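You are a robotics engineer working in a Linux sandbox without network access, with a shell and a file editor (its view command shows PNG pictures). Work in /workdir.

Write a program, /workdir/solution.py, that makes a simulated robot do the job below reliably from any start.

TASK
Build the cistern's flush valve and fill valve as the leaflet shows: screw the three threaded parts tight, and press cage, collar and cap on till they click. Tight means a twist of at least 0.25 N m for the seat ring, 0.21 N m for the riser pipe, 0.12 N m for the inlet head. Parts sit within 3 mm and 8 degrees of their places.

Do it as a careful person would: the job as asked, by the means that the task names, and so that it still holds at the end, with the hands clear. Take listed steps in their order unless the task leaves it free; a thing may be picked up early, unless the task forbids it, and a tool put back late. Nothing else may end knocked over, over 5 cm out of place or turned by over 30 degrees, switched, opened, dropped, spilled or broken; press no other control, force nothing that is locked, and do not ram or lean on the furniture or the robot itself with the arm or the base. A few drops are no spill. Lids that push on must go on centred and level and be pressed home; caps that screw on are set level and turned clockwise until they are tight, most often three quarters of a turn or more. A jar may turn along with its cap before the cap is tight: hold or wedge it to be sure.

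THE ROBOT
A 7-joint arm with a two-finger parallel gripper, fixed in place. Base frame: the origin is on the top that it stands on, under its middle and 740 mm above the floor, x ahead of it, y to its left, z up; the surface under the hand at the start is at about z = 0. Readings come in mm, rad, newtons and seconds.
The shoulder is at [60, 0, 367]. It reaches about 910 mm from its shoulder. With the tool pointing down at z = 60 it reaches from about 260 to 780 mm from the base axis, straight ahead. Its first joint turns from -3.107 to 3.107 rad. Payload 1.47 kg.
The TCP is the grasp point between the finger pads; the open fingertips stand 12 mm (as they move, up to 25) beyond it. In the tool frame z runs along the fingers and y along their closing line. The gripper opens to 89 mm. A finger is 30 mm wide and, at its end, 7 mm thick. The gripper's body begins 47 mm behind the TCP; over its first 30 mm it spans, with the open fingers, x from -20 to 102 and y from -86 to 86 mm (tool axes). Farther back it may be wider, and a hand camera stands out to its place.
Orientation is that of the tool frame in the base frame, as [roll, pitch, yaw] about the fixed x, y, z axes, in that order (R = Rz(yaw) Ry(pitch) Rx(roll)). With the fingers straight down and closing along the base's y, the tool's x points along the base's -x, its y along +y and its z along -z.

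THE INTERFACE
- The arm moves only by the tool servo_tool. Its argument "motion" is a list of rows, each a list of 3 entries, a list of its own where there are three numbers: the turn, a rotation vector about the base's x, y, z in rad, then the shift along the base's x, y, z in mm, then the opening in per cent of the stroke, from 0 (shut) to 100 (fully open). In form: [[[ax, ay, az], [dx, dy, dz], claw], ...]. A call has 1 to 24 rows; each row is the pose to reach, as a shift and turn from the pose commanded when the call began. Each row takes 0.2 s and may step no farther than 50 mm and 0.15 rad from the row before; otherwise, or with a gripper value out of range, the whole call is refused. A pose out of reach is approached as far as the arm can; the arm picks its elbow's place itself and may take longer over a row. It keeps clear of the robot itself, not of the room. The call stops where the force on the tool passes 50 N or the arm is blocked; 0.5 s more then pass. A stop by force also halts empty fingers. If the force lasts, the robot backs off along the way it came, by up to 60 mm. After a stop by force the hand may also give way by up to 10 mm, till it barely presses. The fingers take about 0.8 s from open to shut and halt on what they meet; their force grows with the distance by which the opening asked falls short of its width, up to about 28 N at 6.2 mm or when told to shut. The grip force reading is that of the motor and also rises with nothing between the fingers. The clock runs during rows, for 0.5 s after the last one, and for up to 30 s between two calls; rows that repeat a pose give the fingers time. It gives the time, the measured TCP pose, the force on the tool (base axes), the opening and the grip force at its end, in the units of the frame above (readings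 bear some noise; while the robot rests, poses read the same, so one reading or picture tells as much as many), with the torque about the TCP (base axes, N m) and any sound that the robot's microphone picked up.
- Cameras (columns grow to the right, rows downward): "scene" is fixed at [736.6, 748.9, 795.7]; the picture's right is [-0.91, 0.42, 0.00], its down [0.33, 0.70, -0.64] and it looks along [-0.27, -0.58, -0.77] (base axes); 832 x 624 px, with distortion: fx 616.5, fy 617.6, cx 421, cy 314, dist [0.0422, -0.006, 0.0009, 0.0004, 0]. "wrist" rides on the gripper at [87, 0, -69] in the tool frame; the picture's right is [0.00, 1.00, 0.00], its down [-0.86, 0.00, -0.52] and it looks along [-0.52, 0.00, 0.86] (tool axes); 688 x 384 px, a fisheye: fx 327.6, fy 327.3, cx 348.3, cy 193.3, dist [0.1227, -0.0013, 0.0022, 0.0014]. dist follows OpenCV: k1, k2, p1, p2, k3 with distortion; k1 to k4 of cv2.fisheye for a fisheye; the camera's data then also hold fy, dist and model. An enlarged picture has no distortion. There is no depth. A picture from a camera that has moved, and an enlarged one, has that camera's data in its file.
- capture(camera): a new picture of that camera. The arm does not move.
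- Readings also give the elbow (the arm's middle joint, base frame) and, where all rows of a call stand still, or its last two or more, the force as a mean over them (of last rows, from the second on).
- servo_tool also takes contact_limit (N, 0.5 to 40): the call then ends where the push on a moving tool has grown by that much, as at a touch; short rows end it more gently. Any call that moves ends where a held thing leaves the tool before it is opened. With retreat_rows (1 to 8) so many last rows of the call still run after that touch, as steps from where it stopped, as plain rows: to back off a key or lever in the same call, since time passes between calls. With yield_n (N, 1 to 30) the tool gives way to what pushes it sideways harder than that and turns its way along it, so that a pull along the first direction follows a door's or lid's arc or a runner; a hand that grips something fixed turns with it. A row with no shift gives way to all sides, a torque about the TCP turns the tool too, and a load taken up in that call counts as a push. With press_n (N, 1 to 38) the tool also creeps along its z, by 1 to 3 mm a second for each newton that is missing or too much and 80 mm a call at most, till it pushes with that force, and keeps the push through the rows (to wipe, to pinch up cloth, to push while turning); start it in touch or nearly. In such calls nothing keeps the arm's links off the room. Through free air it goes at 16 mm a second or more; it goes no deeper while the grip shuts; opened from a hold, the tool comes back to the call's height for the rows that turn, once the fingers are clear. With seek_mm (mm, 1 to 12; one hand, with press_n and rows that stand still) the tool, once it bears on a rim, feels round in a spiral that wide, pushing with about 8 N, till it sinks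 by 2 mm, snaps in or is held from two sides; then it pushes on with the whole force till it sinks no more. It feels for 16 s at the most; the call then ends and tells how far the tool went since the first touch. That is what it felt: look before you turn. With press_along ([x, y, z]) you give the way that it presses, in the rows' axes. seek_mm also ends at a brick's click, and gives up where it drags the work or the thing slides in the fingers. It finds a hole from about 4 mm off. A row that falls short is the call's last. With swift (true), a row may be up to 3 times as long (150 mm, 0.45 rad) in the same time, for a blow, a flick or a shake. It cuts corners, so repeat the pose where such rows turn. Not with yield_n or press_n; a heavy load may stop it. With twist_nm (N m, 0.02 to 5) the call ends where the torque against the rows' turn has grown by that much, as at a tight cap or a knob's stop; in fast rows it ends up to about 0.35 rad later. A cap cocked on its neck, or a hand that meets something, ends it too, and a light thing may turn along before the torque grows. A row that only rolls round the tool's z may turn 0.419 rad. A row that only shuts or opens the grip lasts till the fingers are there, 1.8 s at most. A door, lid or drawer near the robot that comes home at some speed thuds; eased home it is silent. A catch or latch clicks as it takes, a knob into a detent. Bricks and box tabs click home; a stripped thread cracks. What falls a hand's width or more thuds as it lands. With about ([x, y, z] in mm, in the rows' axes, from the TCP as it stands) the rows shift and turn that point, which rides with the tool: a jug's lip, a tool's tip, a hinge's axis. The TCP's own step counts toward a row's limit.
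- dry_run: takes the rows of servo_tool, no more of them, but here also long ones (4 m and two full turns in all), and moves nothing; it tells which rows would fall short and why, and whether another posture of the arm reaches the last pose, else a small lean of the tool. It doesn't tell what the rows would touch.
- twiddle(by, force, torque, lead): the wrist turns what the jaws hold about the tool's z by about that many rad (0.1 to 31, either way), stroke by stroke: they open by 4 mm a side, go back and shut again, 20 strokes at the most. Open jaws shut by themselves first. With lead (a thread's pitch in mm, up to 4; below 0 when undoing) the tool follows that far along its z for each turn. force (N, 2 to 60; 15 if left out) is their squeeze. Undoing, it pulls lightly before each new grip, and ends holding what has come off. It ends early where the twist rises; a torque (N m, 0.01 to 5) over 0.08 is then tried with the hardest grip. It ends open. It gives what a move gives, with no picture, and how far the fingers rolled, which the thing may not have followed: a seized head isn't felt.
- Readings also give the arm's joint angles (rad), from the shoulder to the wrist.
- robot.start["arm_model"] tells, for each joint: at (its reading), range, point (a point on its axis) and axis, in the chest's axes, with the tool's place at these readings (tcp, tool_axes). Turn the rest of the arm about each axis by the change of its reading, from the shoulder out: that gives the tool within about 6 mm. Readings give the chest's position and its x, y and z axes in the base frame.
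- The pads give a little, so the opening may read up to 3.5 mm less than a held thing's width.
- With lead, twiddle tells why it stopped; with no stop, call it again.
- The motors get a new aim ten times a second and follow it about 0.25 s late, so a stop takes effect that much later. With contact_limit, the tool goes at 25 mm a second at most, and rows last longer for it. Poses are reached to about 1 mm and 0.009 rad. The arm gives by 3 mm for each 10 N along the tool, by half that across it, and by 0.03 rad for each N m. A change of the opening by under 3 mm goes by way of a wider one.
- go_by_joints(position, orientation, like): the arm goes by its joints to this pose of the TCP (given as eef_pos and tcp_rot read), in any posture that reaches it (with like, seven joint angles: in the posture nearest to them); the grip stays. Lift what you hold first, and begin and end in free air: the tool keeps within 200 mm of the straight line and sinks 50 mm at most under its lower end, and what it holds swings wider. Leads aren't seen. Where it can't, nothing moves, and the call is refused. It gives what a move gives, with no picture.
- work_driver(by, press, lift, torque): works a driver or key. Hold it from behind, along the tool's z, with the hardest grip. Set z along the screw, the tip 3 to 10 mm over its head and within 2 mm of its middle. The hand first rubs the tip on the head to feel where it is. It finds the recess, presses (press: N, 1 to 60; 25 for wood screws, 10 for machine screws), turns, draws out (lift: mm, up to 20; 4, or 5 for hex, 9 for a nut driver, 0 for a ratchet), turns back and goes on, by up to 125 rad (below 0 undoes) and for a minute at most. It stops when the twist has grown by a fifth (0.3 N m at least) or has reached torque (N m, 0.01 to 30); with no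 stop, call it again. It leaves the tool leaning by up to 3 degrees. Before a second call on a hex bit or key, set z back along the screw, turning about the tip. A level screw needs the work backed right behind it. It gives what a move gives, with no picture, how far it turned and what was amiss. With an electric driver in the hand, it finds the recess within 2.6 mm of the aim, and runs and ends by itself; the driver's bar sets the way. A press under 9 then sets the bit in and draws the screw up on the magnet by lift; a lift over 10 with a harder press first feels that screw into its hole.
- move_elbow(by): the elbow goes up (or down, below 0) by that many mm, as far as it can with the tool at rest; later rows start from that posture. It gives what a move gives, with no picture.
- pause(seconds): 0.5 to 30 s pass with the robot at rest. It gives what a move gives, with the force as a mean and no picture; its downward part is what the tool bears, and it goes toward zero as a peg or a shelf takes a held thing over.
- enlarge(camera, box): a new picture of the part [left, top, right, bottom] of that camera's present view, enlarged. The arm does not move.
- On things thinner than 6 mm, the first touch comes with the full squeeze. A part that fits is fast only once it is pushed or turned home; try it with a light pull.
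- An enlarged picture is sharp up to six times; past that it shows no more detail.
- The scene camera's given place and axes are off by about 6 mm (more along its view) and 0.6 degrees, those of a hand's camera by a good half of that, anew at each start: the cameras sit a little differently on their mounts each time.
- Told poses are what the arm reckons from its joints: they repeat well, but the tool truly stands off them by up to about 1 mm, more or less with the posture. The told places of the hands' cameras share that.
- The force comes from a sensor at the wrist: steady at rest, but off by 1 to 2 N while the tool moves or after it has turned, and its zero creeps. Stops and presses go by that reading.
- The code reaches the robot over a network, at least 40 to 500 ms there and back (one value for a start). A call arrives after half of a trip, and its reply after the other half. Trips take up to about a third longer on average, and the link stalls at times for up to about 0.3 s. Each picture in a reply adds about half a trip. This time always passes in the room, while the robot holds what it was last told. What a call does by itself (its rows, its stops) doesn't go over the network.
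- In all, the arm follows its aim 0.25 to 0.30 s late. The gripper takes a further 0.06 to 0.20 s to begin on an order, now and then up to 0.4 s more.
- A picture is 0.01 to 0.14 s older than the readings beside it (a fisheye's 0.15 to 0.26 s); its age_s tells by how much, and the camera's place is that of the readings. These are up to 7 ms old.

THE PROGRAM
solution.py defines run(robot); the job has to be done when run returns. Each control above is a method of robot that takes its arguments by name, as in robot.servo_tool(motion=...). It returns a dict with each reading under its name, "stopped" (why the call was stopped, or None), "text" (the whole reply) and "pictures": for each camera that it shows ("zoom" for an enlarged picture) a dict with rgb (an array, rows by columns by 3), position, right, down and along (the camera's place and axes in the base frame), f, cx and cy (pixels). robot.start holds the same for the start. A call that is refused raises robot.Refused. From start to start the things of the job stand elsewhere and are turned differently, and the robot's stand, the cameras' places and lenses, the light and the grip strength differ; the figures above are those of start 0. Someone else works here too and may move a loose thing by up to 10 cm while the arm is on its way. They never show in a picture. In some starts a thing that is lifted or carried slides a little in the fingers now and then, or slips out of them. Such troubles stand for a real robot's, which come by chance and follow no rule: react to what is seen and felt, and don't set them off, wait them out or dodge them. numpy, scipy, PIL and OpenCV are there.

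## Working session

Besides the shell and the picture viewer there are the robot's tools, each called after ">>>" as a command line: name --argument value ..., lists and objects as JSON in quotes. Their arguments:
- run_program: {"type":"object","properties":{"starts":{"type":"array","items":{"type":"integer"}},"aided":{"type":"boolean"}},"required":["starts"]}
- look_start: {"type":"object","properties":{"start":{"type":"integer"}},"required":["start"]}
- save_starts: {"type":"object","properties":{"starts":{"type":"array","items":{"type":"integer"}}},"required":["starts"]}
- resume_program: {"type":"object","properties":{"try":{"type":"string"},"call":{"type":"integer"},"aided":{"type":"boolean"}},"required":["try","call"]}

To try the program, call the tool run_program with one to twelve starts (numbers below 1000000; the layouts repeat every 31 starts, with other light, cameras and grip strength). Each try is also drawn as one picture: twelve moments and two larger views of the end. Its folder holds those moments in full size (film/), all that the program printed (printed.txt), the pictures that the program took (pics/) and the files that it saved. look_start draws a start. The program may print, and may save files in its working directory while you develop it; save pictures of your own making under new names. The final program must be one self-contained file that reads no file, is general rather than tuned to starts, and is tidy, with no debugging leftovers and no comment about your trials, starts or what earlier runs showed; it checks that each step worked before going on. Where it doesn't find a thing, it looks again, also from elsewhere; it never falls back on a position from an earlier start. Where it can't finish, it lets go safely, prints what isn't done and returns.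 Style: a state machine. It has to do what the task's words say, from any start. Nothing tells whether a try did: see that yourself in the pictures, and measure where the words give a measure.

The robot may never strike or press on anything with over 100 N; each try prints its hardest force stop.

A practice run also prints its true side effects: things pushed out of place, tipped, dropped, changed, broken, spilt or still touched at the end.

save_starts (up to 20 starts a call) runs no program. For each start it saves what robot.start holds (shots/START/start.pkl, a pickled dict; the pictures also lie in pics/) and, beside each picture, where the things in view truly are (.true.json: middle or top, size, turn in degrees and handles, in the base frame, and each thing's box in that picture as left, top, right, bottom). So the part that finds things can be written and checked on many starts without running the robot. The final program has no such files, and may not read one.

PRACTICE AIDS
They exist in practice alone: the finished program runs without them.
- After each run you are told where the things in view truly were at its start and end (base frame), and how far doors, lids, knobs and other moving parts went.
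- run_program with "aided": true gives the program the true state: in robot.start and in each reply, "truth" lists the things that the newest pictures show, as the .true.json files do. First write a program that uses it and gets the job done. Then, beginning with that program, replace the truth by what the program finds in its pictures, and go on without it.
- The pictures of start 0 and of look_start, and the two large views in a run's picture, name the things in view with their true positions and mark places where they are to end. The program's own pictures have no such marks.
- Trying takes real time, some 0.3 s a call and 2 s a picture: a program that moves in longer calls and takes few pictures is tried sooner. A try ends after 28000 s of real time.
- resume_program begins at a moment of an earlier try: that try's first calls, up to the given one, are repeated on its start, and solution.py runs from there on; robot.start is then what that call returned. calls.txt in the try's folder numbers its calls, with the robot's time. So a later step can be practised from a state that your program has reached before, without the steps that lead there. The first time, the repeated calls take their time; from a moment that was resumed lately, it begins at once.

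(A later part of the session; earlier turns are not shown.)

```bash
cd /workdir; cat src/50_eyes.py src/70_bench.py src/75_lookout.py
```

```text
# ---------------------------------------------------------------------------------------- cameras

MOUNT_DOUBTS = {"scene": np.array([6, 6, 10, 0.01, 0.01, 0.01]), "wrist": np.array([3.5, 3.5, 4, 0.005, 0.005, 0.005])}


class Cameras:
    """Takes pictures, and knows how each camera truly sits and how it tints."""

    def __init__(self, arm):
        self.arm = arm
        self.mounts = {name: np.zeros(6) for name in MOUNT_DOUBTS}
        self.balances = {name: np.ones(3) for name in MOUNT_DOUBTS}
        self.latest = {}

    def view(self, camera, picture):
        return View(picture, self.mounts[camera], self.balances[camera])

    def wide(self, camera):
        self.arm.rest()
        picture = self.arm.ask("capture", camera=camera)["pictures"][camera]
        self.latest[camera] = picture, self.arm.pose
        return self.view(camera, picture)

    def present(self, camera):
        """The camera where it is now, with an old picture."""
        picture, then = self.latest[camera]
        view, now = self.view(camera, picture), self.arm.pose
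        if camera == "wrist":
            change = now.rotation @ then.rotation.T
            view.eye, view.axes = now.position + change @ (view.eye - then.position), view.axes @ change.T
        return view

    def close_up(self, camera, thing, margin):
        """An enlarged picture of the thing and of margin mm round it; None if it is out of view."""
        self.arm.rest()
        view = self.present(camera)
        if not view.shows(view.project(thing.middle)):
            return None
        hull = view.project(thing.revolve(thing.shape.radius, np.array([[0], [thing.shape.height]]), np.arange(12) / 1.9))
        middle = (hull.min(0) + hull.max(0)) / 2
        half = np.maximum(np.ptp(hull, axis=0) / 2 + margin * view.scale(thing.middle), view.extent[0] / 11)
        box = np.clip([middle - half, middle + half], 0, view.extent).astype(int)
        return self.view(camera, self.arm.ask("enlarge", camera=camera, box=box.ravel().tolist())["pictures"]["zoom"])

    def calibrate(self, camera, sightings, things, doubt):
        """Finds the camera's mount, and the level places of the things, from sightings
        (view, index of the thing, pixel of its middle, its distance). Returns the things."""
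        def placed(x):
            return [thing.moved(at_height(x[6 + 2 * i:] * doubt, 0)) for i, thing in enumerate(things)]

        def residuals(x):
            errors = []
            for view, index, pixel, distance in sightings:
                view.remount(x[:6] * MOUNT_DOUBTS[camera])
                point = placed(x)[index].middle
                errors += [*(view.project(point) - pixel) / view.scale(point) / (0.2 + distance / 2000),
                           (np.linalg.norm(point - view.eye) / distance - 1) / 0.01]
            return np.concatenate([x, errors / (1 + np.square(errors) / 9) ** 0.25])

        x = least_squares(residuals, np.zeros(6 + 2 * len(things))).x
        self.mounts[camera] = x[:6] * MOUNT_DOUBTS[camera]
        note("mount", camera, self.mounts[camera][:3], 1000 * self.mounts[camera][3:], [t.foot for t in placed(x)], np.abs(residuals(x)).max())
        return placed(x)


# ---------------------------------------------------------------------------------------- what is where

MEDDLING = 100.0
ANY_TALL_PART = Block(np.array([0.0, 0.0, 75.0]), np.eye(3), (1200, 1200, 75))


class Bench:
    """Remembers the places of the things, and takes the hand safely among them."""

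    def __init__(self, arm):
        self.arm = arm
        self.loose, self.mounted, self.last_seen = {}, {}, {}
        self.base = self.table = self.wall = None
        self.leaflet, self.peg_block = [], []

    @property
    def missing(self):
        held = self.arm.held and self.arm.held.shape
        return [s for s in PARTS if s not in self.loose and s not in self.mounted and s is not held]

    @property
    def stubs(self):
        return [self.mounted[shape] for shape in STUB_OFFSETS]

    def valve(self, stub):
        """The stub and the parts on it."""
        return [t for s, t in self.mounted.items() if s is stub or s in STEP_OF and STEP_OF[s].stub is stub]

    def top_of(self, stub):
        return max(thing.highest for thing in self.valve(stub))

    def obstacles(self, but=()):
        known = [*self.loose.values(), *self.mounted.values(), *ROBOT_BODY, *self.leaflet, *self.peg_block,
                 self.base, self.wall]
        return [obstacle for obstacle in known if obstacle and obstacle not in but]

    def home_of(self, step):
        return Thing.standing(step.part, self.mounted[step.stub].middle, step.rest)

    def to_come(self, before=None):
        """The parts that are yet to be mounted, before a given one or at all, as they will then sit."""
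        return [self.home_of(STEP_OF[s]) for s in PARTS[:before and PARTS.index(before)] if s not in self.mounted]

    def is_awkward(self, thing):
        """Whether a part is in the way of the work, or cannot be taken from above when its turn has come."""
        if thing.shape is not RISER and thing.highest > TALL and any(
                level_distance(thing.middle, stub.middle) < ELBOW_ROOM for stub in self.stubs):
            return True
        gone = [self.loose.get(shape) for shape in PARTS[:PARTS.index(thing.shape) + 1]]
        return not is_handy(thing, self.obstacles(gone) + self.to_come(thing.shape))

    def zones(self):
        """The room that loose things would take up if someone had moved them."""
        zones = [Block(at_height(t.middle, t.highest / 2), np.eye(3), (MEDDLING + 30, MEDDLING + 30, t.highest / 2))
                 for t in self.loose.values()]
        return zones + [ANY_TALL_PART] * any(shape.height > TALL for shape in self.missing)

    def place_base(self, stubs):
        """The base is fixed in the middle of the table, which stands against a wall."""
        self.mounted.update({stub.shape: stub for stub in stubs})
        along = unit(at_height(stubs[1].middle - stubs[0].middle, 0))
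        middle = at_height(stubs[0].middle - STUB_OFFSETS[OUTLET] * along, FLOOR_Z / 2)
        axes = turn(bearing(along) * UP)
        self.base = Block(middle, axes, (115, 53, FLOOR_Z / 2))
        self.table = Block(middle + 35 * axes[:, 1], axes, (700, 425, 500))
        self.wall = Block(middle + 955 * axes[:, 1], axes, (1500, 500, 1500))

    def floors_near(self, thing):
        """The heights of the surfaces on which a part near this place may rest."""
        if thing.shape is RISER and thing.lean < UPRIGHT:
            return [PEG_BLOCK_Z, 0.0]
        blocks = [block.highest for block in (self.base, *self.peg_block[:1]) if block.distance(thing.middle) < 45]
        valves = [self.top_of(stub.shape) for stub in self.stubs if level_distance(stub.middle, thing.middle) < 25]
        return [0.0] + blocks + valves

    def free_spots(self):
        """Places in easy reach, well away from the valves and from the table's edges."""
        return np.array([spot for spot in at_height(SHOULDER, 0) + level_grid(620, 20)
                         if 280 < level_distance(spot, SHOULDER) < 620 and self.table.distance(spot) < -140
                         and min(level_distance(spot, stub.middle) for stub in self.stubs) > ELBOW_ROOM + 15])

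    def route_to(self, goal):
        arm = self.arm
        width = max(arm.opening, arm.claw * STROKE / 100)
        return route(arm.aim, goal, width, self.obstacles(), self.zones(), arm.held)

    def travel(self, goal):
        """Goes to a pose; first mends the arm's posture where it has become twisted."""
        arm = self.arm
        if arm.forearm_twist > 0.6 and not arm.twisted:
            arm.raise_elbow()
        way = self.route_to(goal)
        if arm.twisted or len(way) > 5 and not arm.can_reach(way):
            distance, azimuth, z, roll, *_ = arm.aim.polar()
            note("straighten", arm.reply["joint angles"], arm.aim.polar(), goal.polar())
            arm.follow(self.route_to(Pose.from_polar([np.clip(distance, 300, 520), azimuth, max(z, 390), roll, 0, 0])))
            if arm.aim.position[2] > 330:
                arm.straighten()
            way = self.route_to(goal)
        arm.glide(way)

    def outlook(self, point, height, rolls=ROLLS, aside=0.0):
        """A free pose, at this height or over it, with the point under the hand or so far from the camera's side."""
        azimuth, obstacles = bearing(point - SHOULDER), self.obstacles()
        poses, costs = [], []
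        for lift, roll in product((0, 60, 120), rolls):
            wish = at_height(point + aside * heading(azimuth + roll), height + lift)
            values = Pose(wish, facing(azimuth + roll)).polar()
            values[0], values[3] = np.clip(values[0], 220, 610), np.clip(values[3], ROLLS[0], ROLLS[-1])
            poses.append(Pose.from_polar(values))
            off = np.abs((poses[-1].position - wish) @ poses[-1].rotation)
            costs.append(2 * off[0] + 0.7 * off[1] + lift + 15 * abs(values[3] - self.arm.roll))
        return poses[np.argmin(costs - 20 * np.minimum(hand_clearances(poses, STROKE, obstacles), 30))]


GOOD_FIT = 0.47
SURE_FIT = 0.6
ALL_AXES = np.array([z * UP + np.sqrt(1 - z * z) * heading(2.4 * k) for k, z in enumerate(np.linspace(-0.993, 0.993, 150))])
LEAFLET_SLOPE = turn([np.radians(62), 0.0, 0.0])
SEARCH_PLACES = ((250, 0), (0, -120), (-300, 0), (450, -150), (0, 120), (-550, -150), (250, -300), (-250, -350),
                 (400, 200), (-400, 200))


def is_vivid(shape):
    """Whether the shape's colour can be told in an enlarged picture, which is exposed on its own."""
    return shape.colour not in ("white", "grey")


def by_quality(thing):
    return thing.quality


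class Lookout:
    """Finds and measures the things, and tells the bench their places."""

    def __init__(self, bench):
        self.bench, self.arm, self.cameras = bench, bench.arm, Cameras(bench.arm)
        self.sightings, self.mistakes = [], []

    # The base, the leaflet and the cameras

    def spot_base(self, camera):
        """Looks for the pale base with its two stubs; tells whether it was seen."""
        view, known = self.cameras.wide(camera), self.bench.base
        centres = at_height(known.middle, 0) + level_grid(84, 14) if known else at_height(SHOULDER, 0) + level_grid(700, 14)
        centres = centres[view.shows(view.project(centres))]
        if not len(centres):
            return False
        view.balance = view.table_balance(centres.mean(0) if known else view.meet(view.centre, 0))
        inside = np.vstack([border(106, 44, FLOOR_Z), border(85, 25, FLOOR_Z)])
        score, middle, yaw = find_panel(view, "white", inside, border(135, 75, 20), centres, np.arange(18) * np.pi / 18)
        ways = [[home_in(view, Thing.standing(shape, middle + way * offset * heading(yaw), FLOOR_Z), 20)
                 for shape, offset in STUB_OFFSETS.items()] for way in (1, -1)]
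        stubs = max(ways, key=lambda pair: pair[0].quality + pair[1].quality)
        note("base", camera, score, [[s.quality for s in w] for w in ways])
        if score < 0.55 or min(stub.quality for stub in stubs) < 0.12:
            return False
        self.cameras.balances[camera] = view.balance
        self.bench.place_base(stubs)
        return True

    def spot_leaflet(self):
        def on_sheet(points):
            return points @ LEAFLET_SLOPE.T + 132 * UP

        base = self.bench.base
        _, middle, yaw = find_panel(
            self.cameras.present("scene"), "white", on_sheet(np.vstack([border(203, 141), border(170, 110)])),
            on_sheet(border(218, 156)), at_height(base.middle + 300 * base.axes[:, 1], 0) + level_grid(200, 14),
            bearing(base.axes[:, 0]) + np.arange(-6, 7) / 10)
        note("leaflet", _, middle + 27 * heading(yaw + np.pi / 2), np.degrees(yaw))
        self.bench.leaflet = [Block(middle + 132 * UP, turn(yaw * UP) @ LEAFLET_SLOPE, (222, 158, 10)),
                              Block(middle + 125 * UP + 80 * heading(yaw + np.pi / 2), turn(yaw * UP), (222, 50, 125))]

    def spot_peg_block(self, camera, riser):
        """The riser stands on the middle one of the block's three pegs."""
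        foot, known = at_height(riser.middle, 0), self.bench.peg_block
        if known and level_distance(known[0].middle, foot) < 20:
            yaw = bearing(known[0].axes[:, 0])
        else:
            yaw = find_panel(self.cameras.present(camera), "wood", border(76, 18, PEG_BLOCK_Z), border(100, 42, 7),
                             foot[None], np.arange(36) * np.pi / 36)[2]
            note("peg block", foot, np.degrees(yaw))
        self.bench.peg_block = [Block(foot + 7 * UP, turn(yaw * UP), (87, 28, 7))] + [
            Block(foot + 20 * UP + side * 58 * heading(yaw), turn(yaw * UP), (half, half, 20))
            for side, half in ((-1, 13), (0, 7), (1, 13))]

    def sight_stubs(self, camera):
        sightings = []
        for index, stub in enumerate(self.bench.stubs):
            view = self.cameras.close_up(camera, stub, 14)
            if view:
                screens = self.arm.fingers()
                seen = fit(view, home_in(view, stub, 14, screens, False), 4.0, 0.004, screens)
                note("stub", camera, stub.shape.name, seen.top, seen.quality, view=view, things=[seen])
                if seen.quality > GOOD_FIT:
                    sightings.append((view, index, view.project(seen.middle), np.linalg.norm(seen.middle - view.eye)))
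        return sightings

    def calibrate_from(self, point, roll, height, aside):
        """One more look at the stubs, which betters both their places and the hand camera's mount."""
        bench = self.bench
        bench.travel(bench.outlook(point, height, roll + np.radians([0, -15, 15, -30, 30]), aside))
        if self.sightings or self.spot_base("wrist"):
            self.sightings += self.sight_stubs("wrist")
        if self.sightings:
            bench.place_base(self.cameras.calibrate("wrist", self.sightings, bench.stubs, 20.0))

    def calibrate_from_high(self):
        bench, side = self.bench, np.copysign(1, self.arm.roll)
        self.spot_leaflet()
        from_scene = self.sight_stubs("scene")
        self.sightings = []
        for roll, height, aside in ((2.0, 340, 70), (0.0, 205, 20), (-2.0, 205, 0)):
            self.calibrate_from(bench.base.middle, side * roll, height, aside)
        if min(sum(sighting[1] == index for sighting in self.sightings) for index in (0, 1)) < 2:
            raise Setback("the stubs of the base were not seen well enough")
        self.stand_back()
        if len(from_scene) < 2:
            from_scene = self.sight_stubs_anew_from_scene() or from_scene
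        self.cameras.calibrate("scene", from_scene, bench.stubs, 0.01)
        self.spot_leaflet()

    def sight_stubs_anew_from_scene(self):
        stubs = self.bench.stubs
        sightings = self.sight_stubs("scene") if self.spot_base("scene") else []
        self.bench.place_base(stubs)
        return sightings

    def calibrate_from_near(self):
        side = np.copysign(1, self.arm.roll)
        for stub, roll in zip(self.bench.stubs, (1.3, -1.3)):
            self.calibrate_from(stub.middle, side * roll, 105, 0)

    def stand_back(self):
        """Takes the hand high up, to where it hides least of the work from the scene camera."""
        scene, base, roll = self.cameras.present("scene"), self.bench.base, np.clip(self.arm.roll, -1.5, 1.5)
        work = scene.project(base.middle + np.outer(np.arange(-600, 601, 100), base.axes[:, 0]))
        poses = [Pose.from_polar([280, bearing(base.middle - SHOULDER) + swing, 430, roll, 0, 0])
                 for swing in (0, -0.4, 0.4, -0.8)]
        self.bench.travel(max(poses, key=lambda pose: min(
            np.linalg.norm(work - scene.project(pose.position), axis=1).min(), 170)))

    # The loose parts

    def fit_on_floors(self, view, rough, axes):
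        """The best fit of a loose part near a rough place, with its axis near one of these."""
        shape, screens = rough.shape, self.arm.fingers()
        best = Thing(shape, rough.middle, rough.axis)
        for floor in self.bench.floors_near(rough):
            guesses = [Thing(shape, view.meet(view.project(rough.middle), floor + shape.depth_below_middle(axis)), axis)
                       for axis in axes]
            for guess in sorted((home_in(view, g, 20, screens, is_vivid(shape)) for g in guesses), key=by_quality)[-2:]:
                if abs(guess.axis[2]) == 1:
                    seen = fit(view, guess, (3.0, 3.0, 0.5), 0.002, screens)
                    seen.middle, seen.axis = at_height(seen.middle, guess.middle[2]), guess.axis
                else:
                    seen = fit(view, guess, 3.0, 0.08, screens)
                best = max(best, seen, key=by_quality)
        return best.moved(max(-best.lowest, 0) * UP)

    def measure(self, view, rough):
        """The best fit of a part that stands, or lies about as the rough one does, either way round."""
        shape = rough.shape
        if abs(rough.axis[2]) > np.cos(UPRIGHT):
            return self.fit_on_floors(view, rough, [UP] if shape.reversible else [UP, -UP])
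        ends = [rough.axis] if shape.reversible else [rough.axis, rough.axis * [-1, -1, 1]]
        return self.fit_on_floors(view, rough, [UP] + [turn(k * UP * 3 / max(shape.height, 25)) @ end
                                                       for end in ends for k in range(-2, 3)])

    def measure_askew(self, view, rough):
        """The best fit of a part that may lean on something, with its axis in any direction."""
        def posed(near, axis, reach):
            return home_in(view, Thing(near.shape, near.middle, axis), reach, self.arm.fingers(), is_vivid(near.shape))

        axes = ALL_AXES[ALL_AXES[:, 2] > (-0.1 if rough.shape.reversible else -1)]
        guesses = sorted((posed(rough, axis, 20) for axis in (rough.axis, *axes)), key=by_quality)[-8:]
        for step in (0.14, 0.1, 0.07, 0.035):
            guesses = [max(guess, *(posed(guess, frame_about(guess.axis) @ unit(UP + step * heading(k)), 4) for k in range(6)),
                           key=by_quality) for guess in guesses]
        return max((self.fit_on_floors(view, guess, [guess.axis]) for guess in sorted(guesses, key=by_quality)[-5:]),
                   key=by_quality)

    def identify(self, camera, rough):
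        """Looks closely at a likely place, and notes the part of that colour which fits it best."""
        bench, view = self.bench, self.cameras.close_up(camera, rough, 16)
        if not view:
            return
        alike = [s for s in (*bench.loose, *bench.missing)
                 if s.colour == rough.shape.colour and abs(np.log(s.size / rough.shape.size)) < 0.5]
        fits = [self.measure(view, Thing(shape, rough.middle, rough.axis)) for shape in alike]
        best = max(fits, key=by_quality)
        if best.quality < SURE_FIT and rough.quality > 0.3 and camera == "wrist":
            askew = self.measure_askew(view, rough)
            note("askew", askew.quality, askew.middle, askew.axis, askew.lowest)
            best = askew if askew.quality > max(best.quality, GOOD_FIT) + 0.06 else best
        note("identify", camera, rough.shape.name, rough.quality, [(t.shape.name, t.quality) for t in fits], best.middle, best.axis, view=view, things=[best])
        rivals = [thing.quality for thing in bench.loose.values() if thing.shape is best.shape]
        rivals += [min(thing.quality, SURE_FIT) + 0.08 for thing in self.mistakes
                   if thing.shape is best.shape and level_distance(thing.middle, best.middle) < 15]
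        if best.quality > max([GOOD_FIT, *rivals]):
            bench.loose[best.shape] = best
            if best.shape is RISER and best.lean < UPRIGHT and best.lowest > PEG_BLOCK_Z / 2:
                self.spot_peg_block(camera, best)

    def look_for(self, camera, view, shape, axes, floor, near=None):
        """Searches a view for one part, anywhere on the table or where it may have been moved from near."""
        bench, before = self.bench, self.bench.loose.get(shape)

        def admit(point):
            return (bench.table.distance(point) < 30 and ROBOT_BODY[0].distance(at_height(point, 85)) > -16
                    and (near is None or level_distance(point, near) < MEDDLING + 50)
                    and not bench.leaflet[0].hides(point[None] + 45 * UP, view.eye)[0])

        def covers(other, pixel):
            spine = view.project(np.linspace(other.foot, other.top, 9))
            return np.linalg.norm(spine - pixel, axis=1).min() < 0.5 * other.shape.radius * view.scale(other.middle)

        others = [t for t in (*bench.loose.values(), *bench.mounted.values())
                  if t.shape is not shape and t.shape.colour == shape.colour]
        found = [t for t in scan(view, shape, axes, floor, admit)
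                 if t.quality > 0.2 and not any(covers(other, view.project(t.middle)) for other in others)]
        for rough in found[:3]:
            if bench.loose.get(shape) is before:
                self.identify(camera, rough)

    def look_round(self, cameras, wanted):
        """Searches for the missing parts, first standing and then fallen; tells whether the wanted ones are known."""
        views = {}
        for fallen, camera in product((False, True), cameras):
            if camera not in views:
                views[camera] = self.cameras.wide(camera)
            for shape in self.bench.missing:
                floor = PEG_BLOCK_Z if shape is RISER and not fallen else 0.0
                self.look_for(camera, views[camera], shape, fallen_axes(shape) if fallen else [UP], floor)
            if all(shape in self.bench.loose for shape in wanted):
                return True
        return False

    def search(self, wanted):
        """Looks with both cameras, from one place after another; tells whether the wanted parts were found."""
        bench = self.bench

        def found_from_over(place, height):
            bench.travel(bench.outlook(place, height, aside=height / 3))
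            return self.look_round(["wrist", "scene"], wanted)

        self.arm.set_claw(STROKE)
        if any(found_from_over(bench.last_seen[shape], 240) for shape in wanted if shape in bench.last_seen):
            return True
        self.stand_back()
        return self.look_round(["scene"], wanted) or any(
            found_from_over(bench.base.middle + bench.base.axes @ [*place, 0], 330) for place in SEARCH_PLACES)

    def refresh(self, point):
        """Sees whether the loose parts round a point are still where they were."""
        bench, view = self.bench, self.cameras.wide("wrist")
        for known in [t for t in bench.loose.values() if level_distance(t.middle, point) < 2.3 * MEDDLING]:
            seen = home_in(view, known, 12, self.arm.fingers()) if view.shows(view.project(known.middle)) else None
            note("refresh", known.shape.name, seen and (seen.quality, seen.middle - known.middle))
            if not seen or seen.quality < 0.35:
                known.quality = min(known.quality, SURE_FIT)
                self.look_for("wrist", view, known.shape, [known.axis], known.lowest, known.middle)
            elif unit(view.eye - known.middle)[2] > 0.4:
                known.middle = seen.middle

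    def inspect(self, shape):
        """Measures a loose part under the hand, and its neighbours; forgets the part if it has gone."""
        bench = self.bench
        self.refresh(bench.loose[shape].middle)
        known = bench.loose.pop(shape)
        bench.last_seen[shape] = known.middle
        self.identify("wrist", known)
        if shape not in bench.loose:
            self.mistakes.append(known)
            raise Setback(f"the {shape.name} is not where it was")

    # The part in the hand and the parts on the valves

    def likeliest_fit(self, view, expected, others, shift_doubt, lean_doubt, screens, axes=np.eye(3)):
        """Fits a thing from where it is expected, and from those other guesses that suit the picture best."""
        best = fit(view, expected, shift_doubt, lean_doubt, screens, axes)
        if best.quality < 0.8:
            ranked = sorted(others, key=lambda guess: -home_in(view, guess, 1, screens, False).quality)
            rival = max((fit(view, guess, shift_doubt, lean_doubt, screens, axes) for guess in ranked[:5]), key=by_quality)
            if rival.quality > best.quality + 0.04:
                return rival
        return best

    def measure_held(self):
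        """Measures the part in the fingers, where it may have slid or tipped; tells whether it was seen."""
        arm = self.arm
        view = self.cameras.close_up("wrist", arm.pose.to_world(arm.held), 12)
        if not view:
            return False
        pose, pads = arm.pose, (tip_depth(arm.opening) - 8) * UP
        slid = [pose.to_world(arm.held.moved([x, 0, z]).pivoted(turn([0, pitch, 0]), pads))
                for x, z, pitch in product(range(-6, 7, 3), range(-6, 13, 3), (0, -0.06, 0.06, -0.14, 0.14, -0.3, 0.3))]
        seen = pose.to_tool(self.likeliest_fit(view, pose.to_world(arm.held), slid, (2.5, 0.5, 2.5), (0.004, 0.05, 0.004),
                                               arm.fingers(), pose.rotation))
        note("in hand", seen.middle, seen.axis, "moved", seen.middle - arm.held.middle, seen.quality, view=view, things=[pose.to_world(seen)])
        if seen.quality > 0.4:
            arm.held = seen
        return seen.quality > 0.4

    def measure_guide(self, guide):
        """Where the hand camera sees the top of a mounted thing from here."""
        arm, view = self.arm, self.cameras.close_up("wrist", guide, 6)
        if not view:
            return guide.top
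        screens = [*arm.fingers(), arm.pose.to_world(arm.held), *(t for t in self.bench.mounted.values() if t is not guide)]
        seen = fit(view, guide, (1, 1, 0.5), 0.02 if guide.shape is TUBE else 0.004, screens)
        note("guide", seen.top - guide.top, seen.axis, seen.quality, view=view, things=[seen], screens=screens)
        return seen.top if seen.quality > GOOD_FIT else guide.top

    def measure_mounted(self, expected):
        """Looks at a part that has been put on its valve; None if it is not seen there."""
        view = self.cameras.close_up("wrist", expected, 12)
        if not view:
            return None
        step, mounted = STEP_OF[expected.shape], self.bench.mounted
        screens = self.arm.fingers() + [t for t in self.bench.valve(step.stub) if t.shape is not step.part]
        axes = [UP] + [unit(UP + 7 / step.part.height ** 1.5 * heading(k * np.pi / 3)) for k in range(6)]
        stuck = [Thing(step.part, at_height(expected.middle, z + step.part.height / 2), axis)
                 for z in np.arange(step.rest, mounted[step.guide].top[2] + 6, 3) for axis in axes]
        seen = self.likeliest_fit(view, expected, stuck, (1, 1, 3), 0.04, screens)
        coloured = home_in(view, seen, 1, screens, is_vivid(step.part)).quality
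        note("mounted", seen.foot - at_height(mounted[step.stub].middle, step.rest), seen.axis, seen.quality, coloured, view=view, things=[seen], screens=screens)
        return seen if seen.quality > GOOD_FIT and coloured > 0.1 else None
```

```bash
cd /workdir; cat src/80_job.py
```

```text
# ---------------------------------------------------------------------------------------- the job

class State(Enum):
    FIND_BASE = auto()
    SURVEY = auto()
    DECIDE = auto()
    SEARCH = auto()
    MAKE_ROOM = auto()
    PICK = auto()
    SET_DOWN = auto()
    MOUNT = auto()
    SCREW = auto()
    TAKE_OFF = auto()
    PRESS = auto()
    CHECK = auto()
    RECOVER = auto()
    GIVE_UP = auto()
    FINISH = auto()
    END = auto()


MOST_VISITS = 40
MOST_SETBACKS = 12
MOST_FETCHES = 5
PRESS_STEPS = (0, 4, 8, 14)
WIGGLES = (1.1, 1.5, 2.2)


class Job:
    """The state machine: each state is the method of the same name, and returns the next state."""

    def __init__(self, robot):
        self.arm = Arm(robot)
        self.bench = Bench(self.arm)
        self.lookout = Lookout(self.bench)
        self.steps = list(STEPS)
        self.calibrated = self.surveyed = self.tight = False
        self.target = None
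        self.visits, self.fetches = Counter(), Counter()
        self.failed_grips = []

    @property
    def step(self):
        return self.steps[0]

    def run(self, state=State.DECIDE):
        while state is not State.END:
            self.visits[state] += 1
            note("=====", state.name, self.steps and self.step.part.name, self.target and self.target.name, job=self, state=state)
            try:
                if self.visits[state] > MOST_VISITS:
                    raise Setback("no headway is being made")
                state = getattr(self, state.name.lower())()
            except Exception as trouble:
                note("trouble", trouble=trouble)
                print(f"Setback: {trouble}.")
                state = self.after_setback(state)
        for step in self.steps:
            print(f"Not done: the {step.part.name}.")
        if not self.steps:
            print("Both valves are built.")

    def after_setback(self, state):
        if self.visits[State.GIVE_UP]:
            return State.FINISH if state is State.GIVE_UP else State.END
        return State.RECOVER if self.visits[State.RECOVER] < MOST_SETBACKS else State.GIVE_UP

    # Getting to know the table

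    def find_base(self):
        self.bench.base = None
        if not (self.lookout.spot_base("scene") or self.lookout.spot_base("wrist")):
            swing = 0.5 * (-1) ** self.visits[State.FIND_BASE] * (self.visits[State.FIND_BASE] // 2 % 3)
            self.bench.travel(Pose.from_polar([380, swing, 430, 1.5, 0, 0]))
            raise Setback("the base was not seen")
        self.lookout.calibrate_from_high()
        self.calibrated = True
        return State.DECIDE

    def survey(self):
        self.lookout.search(PARTS)
        self.lookout.calibrate_from_near()
        self.surveyed = True
        return State.DECIDE

    def search(self):
        if not self.lookout.search([self.target]):
            if self.visits[State.RECOVER] > 3:
                print(f"The {self.target.name} is nowhere to be seen.")
                return State.GIVE_UP
            raise Setback(f"the {self.target.name} was not found")
        return State.DECIDE

    def decide(self):
        held = self.arm.held
        if not self.surveyed:
            return State.SURVEY if self.calibrated else State.FIND_BASE
        if not self.steps:
            return State.FINISH
        if held:
            ready = held.shape is self.step.part and held.lean > np.pi - UPRIGHT and self.arm.opening < self.step.width + 4
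            return State.MOUNT if ready else State.SET_DOWN
        if self.step.part in self.bench.mounted:
            return State.CHECK
        self.target = self.lost_part() or self.awkward_part() or self.step.part
        self.fetches[self.target] += 1
        return State.PICK if self.target in self.bench.loose else State.SEARCH

    def lost_part(self):
        bench = self.bench
        return next((shape for shape in bench.missing if shape in bench.last_seen and self.fetches[shape] < MOST_FETCHES), None)

    def awkward_part(self):
        """A part that should first be stood elsewhere, while the valves are still low; or None."""
        bench = self.bench
        grips = {shape: best_grip(thing, bench.obstacles([thing])) for shape, thing in bench.loose.items()
                 if self.fetches[shape] < MOST_FETCHES and bench.is_awkward(thing)}
        return min(grips, key=lambda shape: grips[shape].cost if grips[shape] else np.inf, default=None)

    # Taking and putting down

    def plan_grip(self, earlier=None):
        """The best grip on the target that the arm can reach, or None."""
        def bias(grip):
            return 25 * sum(map(grip.resembles, self.failed_grips)) - 8 * bool(earlier and grip.resembles(earlier))

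        thing = self.bench.loose[self.target]
        for _ in range(20):
            grip = best_grip(thing, self.bench.obstacles([thing]), bias)
            note("grip", grip and (grip.pose.polar(), np.arcsin(grip.pose.rotation[2, 0]), grip.pose.to_tool(thing).middle[0], grip.slants_in, grip.gap([o for o in self.bench.obstacles([thing]) if o.highest > thing.lowest + 3]), grip.opening, grip.cost))
            if not grip or self.arm.twisted or self.arm.can_reach(self.bench.route_to(grip.hover) + [grip.pose]):
                return grip
            self.failed_grips += [grip] * 8
        return None

    def pick(self):
        """Looks at the target from over it till the plan holds, then takes it."""
        bench, grip = self.bench, self.plan_grip()
        if grip:
            zones = [zone for zone in bench.zones() if hand_clearances([grip.hover], grip.opening, [zone])[0] < 0]
            if zones:
                self.arm.set_claw(grip.opening)
                bench.travel(grip.above(max(zone.highest for zone in zones) + 12))
                self.lookout.refresh(grip.thing.middle)
                grip = self.plan_grip(grip)
        for _ in range(5):
            if not grip:
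                return State.MAKE_ROOM
            self.arm.set_claw(grip.opening)
            bench.travel(grip.hover)
            self.lookout.inspect(self.target)
            earlier, grip = grip, self.plan_grip(grip)
            if grip and grip.resembles(earlier) and np.linalg.norm(grip.pose.position - earlier.pose.position) < 12:
                self.take(grip)
                return State.DECIDE
        raise Setback(f"the {self.target.name} does not keep its place")

    def take(self, grip):
        arm, shape = self.arm, grip.thing.shape
        self.failed_grips.append(grip)
        arm.move(grip.above(grip.thing.highest + 9), 10)
        if arm.feel([(grip.pose, 4)], 4) and np.linalg.norm(arm.pose.position - grip.pose.position) > 2.5:
            arm.move(grip.hover, 10)
            raise Setback(f"the fingers met something on their way to the {shape.name}")
        arm.open_to(0)
        note("gripped", arm.opening, grip.width, arm.reply["grasp_force"], arm.reply["ft_force"], arm.pose.position - grip.pose.position)
        if not grip.width - 7 < arm.opening < max(2 * shape.radius, grip.width) + 3:
            arm.open_to(grip.opening)
            arm.move(grip.hover, 10)
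            raise Setback(f"the fingers did not shut on the {shape.name}")
        self.failed_grips.pop()
        arm.held, arm.held_width = between_fingers(arm.pose, self.bench.loose.pop(shape)), arm.opening
        arm.move(grip.lifted, 10)

    def make_room(self):
        """The target cannot be taken: looks at it again, and then moves a neighbour away."""
        bench = self.bench
        self.arm.set_claw(STROKE)
        bench.travel(bench.outlook(bench.loose[self.target].middle, 200, aside=50))
        self.lookout.inspect(self.target)
        if self.plan_grip():
            return State.PICK
        blocked = bench.loose[self.target]
        for thing in sorted(bench.loose.values(), key=lambda t: blocked.distance(t.middle) - t.highest / 3):
            if thing is not blocked and blocked.distance(thing.middle) < 150 and best_grip(thing, bench.obstacles([thing])):
                self.target = thing.shape
                return State.PICK
        raise Setback(f"the hand cannot get at the {self.target.name}")

    def set_down(self):
        """Puts the held part on a free place, upright if the hand can turn that far."""
        arm, bench = self.arm, self.bench
        self.lookout.measure_held()
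        pose = best_resting_pose(arm.held, arm.opening, bench.free_spots(), bench.obstacles() + bench.to_come(),
                                 arm.aim.position)
        if not pose:
            raise Setback(f"there is no place for the {arm.held.shape.name}")
        bench.travel(pose.shifted(35 * UP))
        planned = pose.to_world(arm.held)
        self.lookout.measure_held()
        pose = pose.turned(turn_between(pose.to_world(arm.held).axis, planned.axis), planned.middle)
        pose = pose.shifted(-min(pose.to_world(arm.held).lowest, lowest_of_hand(pose, arm.opening) - 1) * UP)
        arm.move(pose.shifted(20 * UP), 10)
        arm.feel([(pose.shifted(4 * UP), 3), (pose.shifted(-0.8 * UP), 1)], 3)
        thing = arm.pose.to_world(arm.held)
        note("set down", thing.middle, thing.axis, thing.lowest, arm.reply["ft_force"])
        grip = max((Grip(thing, arm.aim, arm.opening, arm.opening + 16, slants_in=way) for way in (False, True)),
                   key=lambda option: min(option.gap(bench.obstacles() + [thing]), 4))
        bench.loose[thing.shape] = thing.settled()
        arm.open_to(grip.opening)
        arm.move(grip.hover, 10)
        return State.DECIDE

    # Putting a part on its valve

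    def on_valve(self, step, z):
        return at_height(self.bench.mounted[step.stub].middle, z)

    def roll_gaps(self, step, pose_at, width):
        """For each roll, the hand's gap to all but the valve at which it works; pose_at gives a pose for a yaw."""
        bench, azimuth = self.bench, bearing(self.on_valve(step, 0) - SHOULDER)
        poses = [pose_at(azimuth + roll).shifted(z * UP) for roll in ROLLS for z in (0, 30, 60, 100)]
        return hand_clearances(poses, width, bench.obstacles([bench.base, *bench.valve(step.stub)])).reshape(-1, 4).min(1)

    def roomy_yaw(self, step, pose_at, width, wish):
        """A yaw for work at a valve, near the wished roll where there is room."""
        merits = np.minimum(self.roll_gaps(step, pose_at, width), 25) - roll_cost(ROLLS) - 4 * np.abs(ROLLS - wish)
        return bearing(self.on_valve(step, 0) - SHOULDER) + ROLLS[merits.argmax()]

    def carrying(self, foot, yaw):
        """The pose that holds the part upright with its foot at this point."""
        held, rotation = self.arm.held, facing(yaw)
        rotation = turn_between(rotation @ held.axis, UP) @ rotation
        return Pose(foot - rotation @ held.foot, rotation)

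    def mount(self):
        """Lines the held part up with its guide, both seen in the same look, and lowers it by touch."""
        arm, bench, step = self.arm, self.bench, self.step
        attempt = self.visits[State.MOUNT] - 1
        top = bench.top_of(step.stub)
        wish = 1.5 if step.twist else (arm.roll, -1.2, 1.2)[attempt % 3]
        yaw = self.roomy_yaw(step, partial(self.carrying, self.on_valve(step, step.rest)), step.width + 12, wish)
        bench.travel(self.carrying(self.on_valve(step, top + 20) - 20 * heading(yaw), yaw))
        if not self.lookout.measure_held() and attempt < 2 or arm.held.lean < np.pi - UPRIGHT or attempt % 4 == 3:
            return State.SET_DOWN
        mouth = self.lookout.measure_guide(bench.mounted[step.guide])
        over = self.carrying(at_height(mouth, top + 5), yaw)
        arm.move(over.shifted(8 * UP), 12)
        arm.move(over, 4)
        if not self.lower(mouth, yaw, top + 5):
            arm.move(over.shifted(8 * UP), 8)
            raise Setback(f"the {step.part.name} did not go on")
        self.tight = False
        if step.twist:
            return State.SCREW
        bench.mounted[step.part] = bench.home_of(step)
        arm.open_to(step.width + 12)
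        self.clear_valve(step)
        return State.CHECK

    def lower(self, mouth, yaw, start):
        """Lowers the part as far as it and the hand can go, and wiggles it where it catches; tells whether it went
        on. A guide that is loose is drawn to the valve's axis on the way."""
        arm, step = self.arm, self.step
        end = self.on_valve(step, 0) if step.guide in (SEAL, TUBE) else mouth
        rest = step.rest + (THREAD_LENGTH if step.twist else 0.0)
        heights = np.arange(rest - (1.2 if step.twist else 0.5), start, 0.5)
        gaps = hand_clearances([self.carrying(at_height(end, z), yaw) for z in heights], arm.opening,
                               [self.bench.base, *self.bench.valve(step.stub)])
        lowest = heights[np.argmax(gaps > (2 if step.part is FLUSH_FLOAT else 0))]
        feet = [at_height(point, max(z, lowest))
                for point, z in ((mouth, mouth[2] - 0.67 * step.sink), (end, mouth[2] - 0.9 * step.sink), (end, lowest))]
        for radius in (*WIGGLES, None):
            ahead = [foot for foot in feet[:-1] if foot[2] < arm.held_foot[2]] + feet[-1:]
            arm.feel([(self.carrying(foot, yaw), np.clip((start - lowest) / 35, 1.2, 3)) for foot in ahead], 3.5)
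            note("lowered", arm.held_foot - at_height(mouth, step.rest), lowest - step.rest, bool(arm.reply["stopped"]), arm.reply["ft_force"], dict(arm.heard))
            z = arm.held_foot[2]
            if z < mouth[2] - step.sink or not arm.reply["stopped"] and arm.reply["ft_force"][2] < 2:
                return True
            if radius:
                middle = at_height(ahead[0], z - 1.5)
                arm.follow([self.carrying(middle + radius * heading(angle), yaw + 0.1 * np.sin(2 * angle))
                            for angle in np.linspace(0, 2 * np.pi, 13)] + [self.carrying(middle, yaw)], contact_limit=12)
        return False

    def clear_valve(self, step):
        """Draws the open hand straight up, off the valve."""
        arm = self.arm
        arm.rise(max(self.bench.top_of(step.stub) + 28 - lowest_of_hand(arm.aim, arm.opening), 0), 12)

    # Screwing

    def round_part(self, yaw):
        """The pose with the fingers round the threaded part, where it is now."""
        step = self.step
        return Pose(self.on_valve(step, self.bench.mounted[step.part].foot[2] + step.grasp + tip_depth(step.width)),
                    facing(yaw))

    def stroke_ends(self):
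        """The least and the greatest roll between which the hand can turn freely."""
        gaps = self.roll_gaps(self.step, self.round_part, self.step.width + 10)
        free = np.flatnonzero((gaps > 10) & (np.abs(ROLLS) < 1.9))
        longest = max(np.split(free, np.flatnonzero(np.diff(free) > 1) + 1), key=len)
        note("sector", gaps.round(), longest)
        if len(longest) < 3:
            raise Setback(f"there is no room to turn the {self.step.part.name}")
        return ROLLS[longest[[0, -1]]]

    def regrip(self, roll):
        """Takes a new hold on the threaded part, at this roll."""
        arm, step = self.arm, self.step
        azimuth = bearing(self.on_valve(step, 0) - SHOULDER)
        arm.open_to(step.width + 9)
        pose = self.round_part(azimuth + arm.roll)
        if np.linalg.norm(pose.position - arm.aim.position) > 16:
            pose = self.round_part(azimuth + roll)
            self.bench.travel(pose.shifted((step.part.height - step.grasp + 15) * UP))
            arm.feel([(pose, 4)], 4)
        else:
            if np.linalg.norm(pose.position - arm.aim.position) > 0.5 or np.linalg.norm(pose.turn_to(arm.aim)) > 0.008:
                arm.move(pose, 4)
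            arm.spin(arm.roll - roll, 0.4)
        arm.open_to(0)

    def advance_thread(self, angle):
        """Notes how far down the thread a turn has taken the part."""
        step, mounted = self.step, self.bench.mounted
        z = np.clip(mounted[step.part].foot[2] - angle * THREAD_LEAD, step.rest, step.rest + THREAD_LENGTH)
        mounted[step.part] = Thing.standing(step.part, self.on_valve(step, 0), z)

    def start_thread(self):
        """The first turn, in the grip that brought the part, goes round the part's own axis."""
        arm, step = self.arm, self.step
        foot = arm.aim.to_world(arm.held).foot
        self.bench.mounted[step.part] = Thing.standing(step.part, foot, step.rest + THREAD_LENGTH)
        arm.held = None
        angles = np.arange(0.14, max(arm.roll - self.stroke_ends()[0], 0.3), 0.14)
        arm.follow([arm.aim.turned(turn(-angle * UP), foot).shifted(-angle * THREAD_LEAD * UP) for angle in angles],
                   twist_nm=RUNNING_TWIST)
        note("first stroke", short(arm))
        self.advance_thread(angles[-1])

    def screw(self):
        """Turns the part stroke by stroke till the twist rises, and then tight."""
        arm, step = self.arm, self.step
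        if arm.held:
            self.start_thread()
        least, most = self.stroke_ends()
        turned = 0.0
        while not self.tight and turned < 1.3 * THREAD_LENGTH / THREAD_LEAD:
            self.regrip(most)
            sink = min((most - least) * THREAD_LEAD, self.bench.mounted[step.part].foot[2] - step.rest)
            resists = arm.spin(most - least, 0.3, sink, twist_nm=RUNNING_TWIST)
            note("stroke", most - arm.roll, short(arm))
            turned += max(most - arm.roll, 1.0)
            self.advance_thread(most - arm.roll)
            if resists:
                self.regrip(min(most, max(arm.roll, least + 1.8)))
                self.tight = self.tighten(least)
        arm.open_to(step.width + 12)
        self.clear_valve(step)
        return State.CHECK

    def tighten(self, least):
        """Turns on slowly till the part is firm or the fingers only slip; tells whether the twist was enough.
        The hand springs back after a stop, so plain small turns come last."""
        arm, step = self.arm, self.step
        enough = arm.spin(min(0.6, (arm.roll - least) / 2), 0.05, twist_nm=max(1.05 * step.twist - arm.twist, 0.05))
        note("tighten", enough, short(arm))
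        for _ in range(min(int((arm.roll - least) / 0.035), 32)):
            arm.spin(0.035, 0.04)
            note("snug", arm.reply["wrist_torque"])
            enough = enough or arm.twist > step.twist
            if arm.twist > step.firm:
                break
        return enough

    def take_off(self):
        """Takes a part off again that has jammed, so that it can be set on anew."""
        arm, step, bench = self.arm, self.step, self.bench
        least, most = self.stroke_ends()
        if step.twist:
            angle = (step.rest + THREAD_LENGTH + 1.5 - bench.mounted[step.part].foot[2]) / THREAD_LEAD
            for _ in range(int(max(angle, 0) / (most - least)) + 1):
                self.regrip(least)
                arm.spin(least - most, 0.3, (least - most) * THREAD_LEAD)
                self.advance_thread(least - most)
        self.regrip(np.clip(0, least, most))
        held = between_fingers(arm.pose, bench.mounted[step.part])
        clear = arm.aim.shifted((bench.top_of(step.stub) + 10 - bench.mounted[step.part].lowest) * UP)
        if arm.opening < step.width - 7 or arm.feel([(clear, 3)], 12):
            arm.open_to(step.width + 12)
            self.clear_valve(step)
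            raise Setback(f"the {step.part.name} does not come off")
        arm.held, arm.held_width = held, arm.opening
        del bench.mounted[step.part]
        return State.SET_DOWN

    # Pressing home and checking

    @property
    def click_steps(self):
        return [step for step in STEPS if step.click and step.part in self.bench.mounted]

    @property
    def all_clicked(self):
        return self.arm.heard["snap"] - self.arm.heard["pop"] >= len(self.click_steps)

    def press(self):
        """Presses on the newest part, each time harder, and on older ones if one was heard to pop off."""
        extra = PRESS_STEPS[(self.visits[State.PRESS] - 1) % len(PRESS_STEPS)]
        self.press_on(self.step, extra)
        for step in self.click_steps:
            if step is not self.step and self.arm.heard["pop"] and not self.all_clicked:
                self.press_on(step, extra)
        return State.CHECK

    def press_on(self, step, extra):
        """Presses with both fingertips, twice, as the click itself may end the first push. The hand leans where
        the valve's top would meet its palm."""
        arm, bench = self.arm, self.bench
        thing, depth, force = bench.mounted[step.part], tip_depth(step.straddle), max(step.click, 3) + extra
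        top = bench.top_of(step.stub)
        leaning = top - thing.highest > PALM_DEPTH + depth - 6

        def touching(yaw):
            rotation = facing(yaw, -0.6 * leaning)
            return Pose(self.on_valve(step, step.rest + step.part.height) - rotation @ [15 * leaning, 0, depth], rotation)

        pose = touching(self.roomy_yaw(step, touching, step.straddle, arm.roll))
        proud = thing.highest - step.rest - step.part.height
        arm.set_claw(step.straddle)
        bench.travel(pose.shifted((top - thing.highest + proud + 15) * UP))
        push = (pose.shifted(-(1.5 + 0.35 * force) * UP), 0.8)
        for legs in ([(pose.shifted((proud + 4) * UP), 4), push], [push]):
            arm.feel(legs, force)
            note("pressed", step.part.name, force, arm.pose.position - pose.position, short(arm), dict(arm.heard))
        self.clear_valve(step)

    def look_at_newest(self):
        """The newest part as it sits on its valve, seen from up to three sides; None if it is not there."""
        arm, bench, step = self.arm, self.bench, self.step
        best, over = None, self.on_valve(step, bench.top_of(step.stub) + 52)
        for wish in (None, -1.2, 1.2):
            if wish is not None or np.linalg.norm(arm.aim.position - over) > 12:
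                arm.set_claw(step.width + 12)
                bench.travel(bench.outlook(over, over[2], (wish or 0) + np.radians([-30, 0, 30])))
            seen = self.lookout.measure_mounted(bench.mounted[step.part])
            if seen and self.is_home(seen):
                return seen
            if seen and (not best or seen.quality > best.quality):
                best = seen
            if best and best.quality > 0.75:
                break
        return best

    def is_home(self, seen, slack=0.0):
        off = seen.middle - self.on_valve(self.step, self.step.rest + seen.shape.height / 2)
        return np.hypot(off[0], off[1]) < 2.5 and -2.5 < off[2] < 2.0 + slack and seen.lean < 0.1

    def check(self):
        """Goes on to the next step only if the part is seen in its place, and is tight or has clicked."""
        bench, step = self.bench, self.step
        seen = self.look_at_newest()
        if not seen:
            bench.last_seen[step.part] = bench.mounted.pop(step.part).middle
            self.lookout.identify("wrist", Thing(step.part, self.on_valve(step, bench.top_of(step.stub)), UP, GOOD_FIT))
            raise Setback(f"the {step.part.name} is not on its valve")
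        fast = self.tight if step.twist else not step.click or self.visits[State.PRESS] and self.all_clicked
        if self.is_home(seen, 1.0 * bool(step.click)) and fast:
            bench.mounted[step.part] = bench.home_of(step)
            print(f"The {step.part.name} is in place.")
            self.steps.pop(0)
            self.visits.clear()
            return State.DECIDE
        bench.mounted[step.part] = seen
        if step.twist:
            sound = self.is_home(seen) or not self.tight and self.is_home(seen, THREAD_LENGTH) and self.visits[State.SCREW] % 2
            return State.SCREW if sound else State.TAKE_OFF
        return State.PRESS if self.visits[State.PRESS] < len(PRESS_STEPS) * (1 + self.visits[State.TAKE_OFF]) else State.TAKE_OFF

    # Setbacks and the end

    def recover(self):
        """Lets things come to rest and frees the hand; a part that was lost over its valve is looked for there."""
        arm, bench = self.arm, self.bench
        arm.act("pause", seconds=6.0 if arm.lost else 1.5)
        arm.check_hold()
        lost, arm.lost = arm.lost, None
        if lost:
            bench.last_seen[lost.shape] = lost.middle
            if lost.shape is self.step.part and level_distance(lost.middle, self.on_valve(self.step, 0)) < 35:
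                bench.mounted[lost.shape], self.tight = bench.home_of(self.step), False
        if not arm.held and arm.claw == 0:
            arm.open_to(arm.opening + 12)
        arm.feel([(arm.aim.shifted(20 * UP), 5)], 10)
        return State.DECIDE

    def give_up(self):
        if self.arm.held:
            self.set_down()
        return State.FINISH

    def finish(self):
        if self.calibrated:
            self.lookout.stand_back()
        return State.END


def run(robot):
    Job(robot).run()
```

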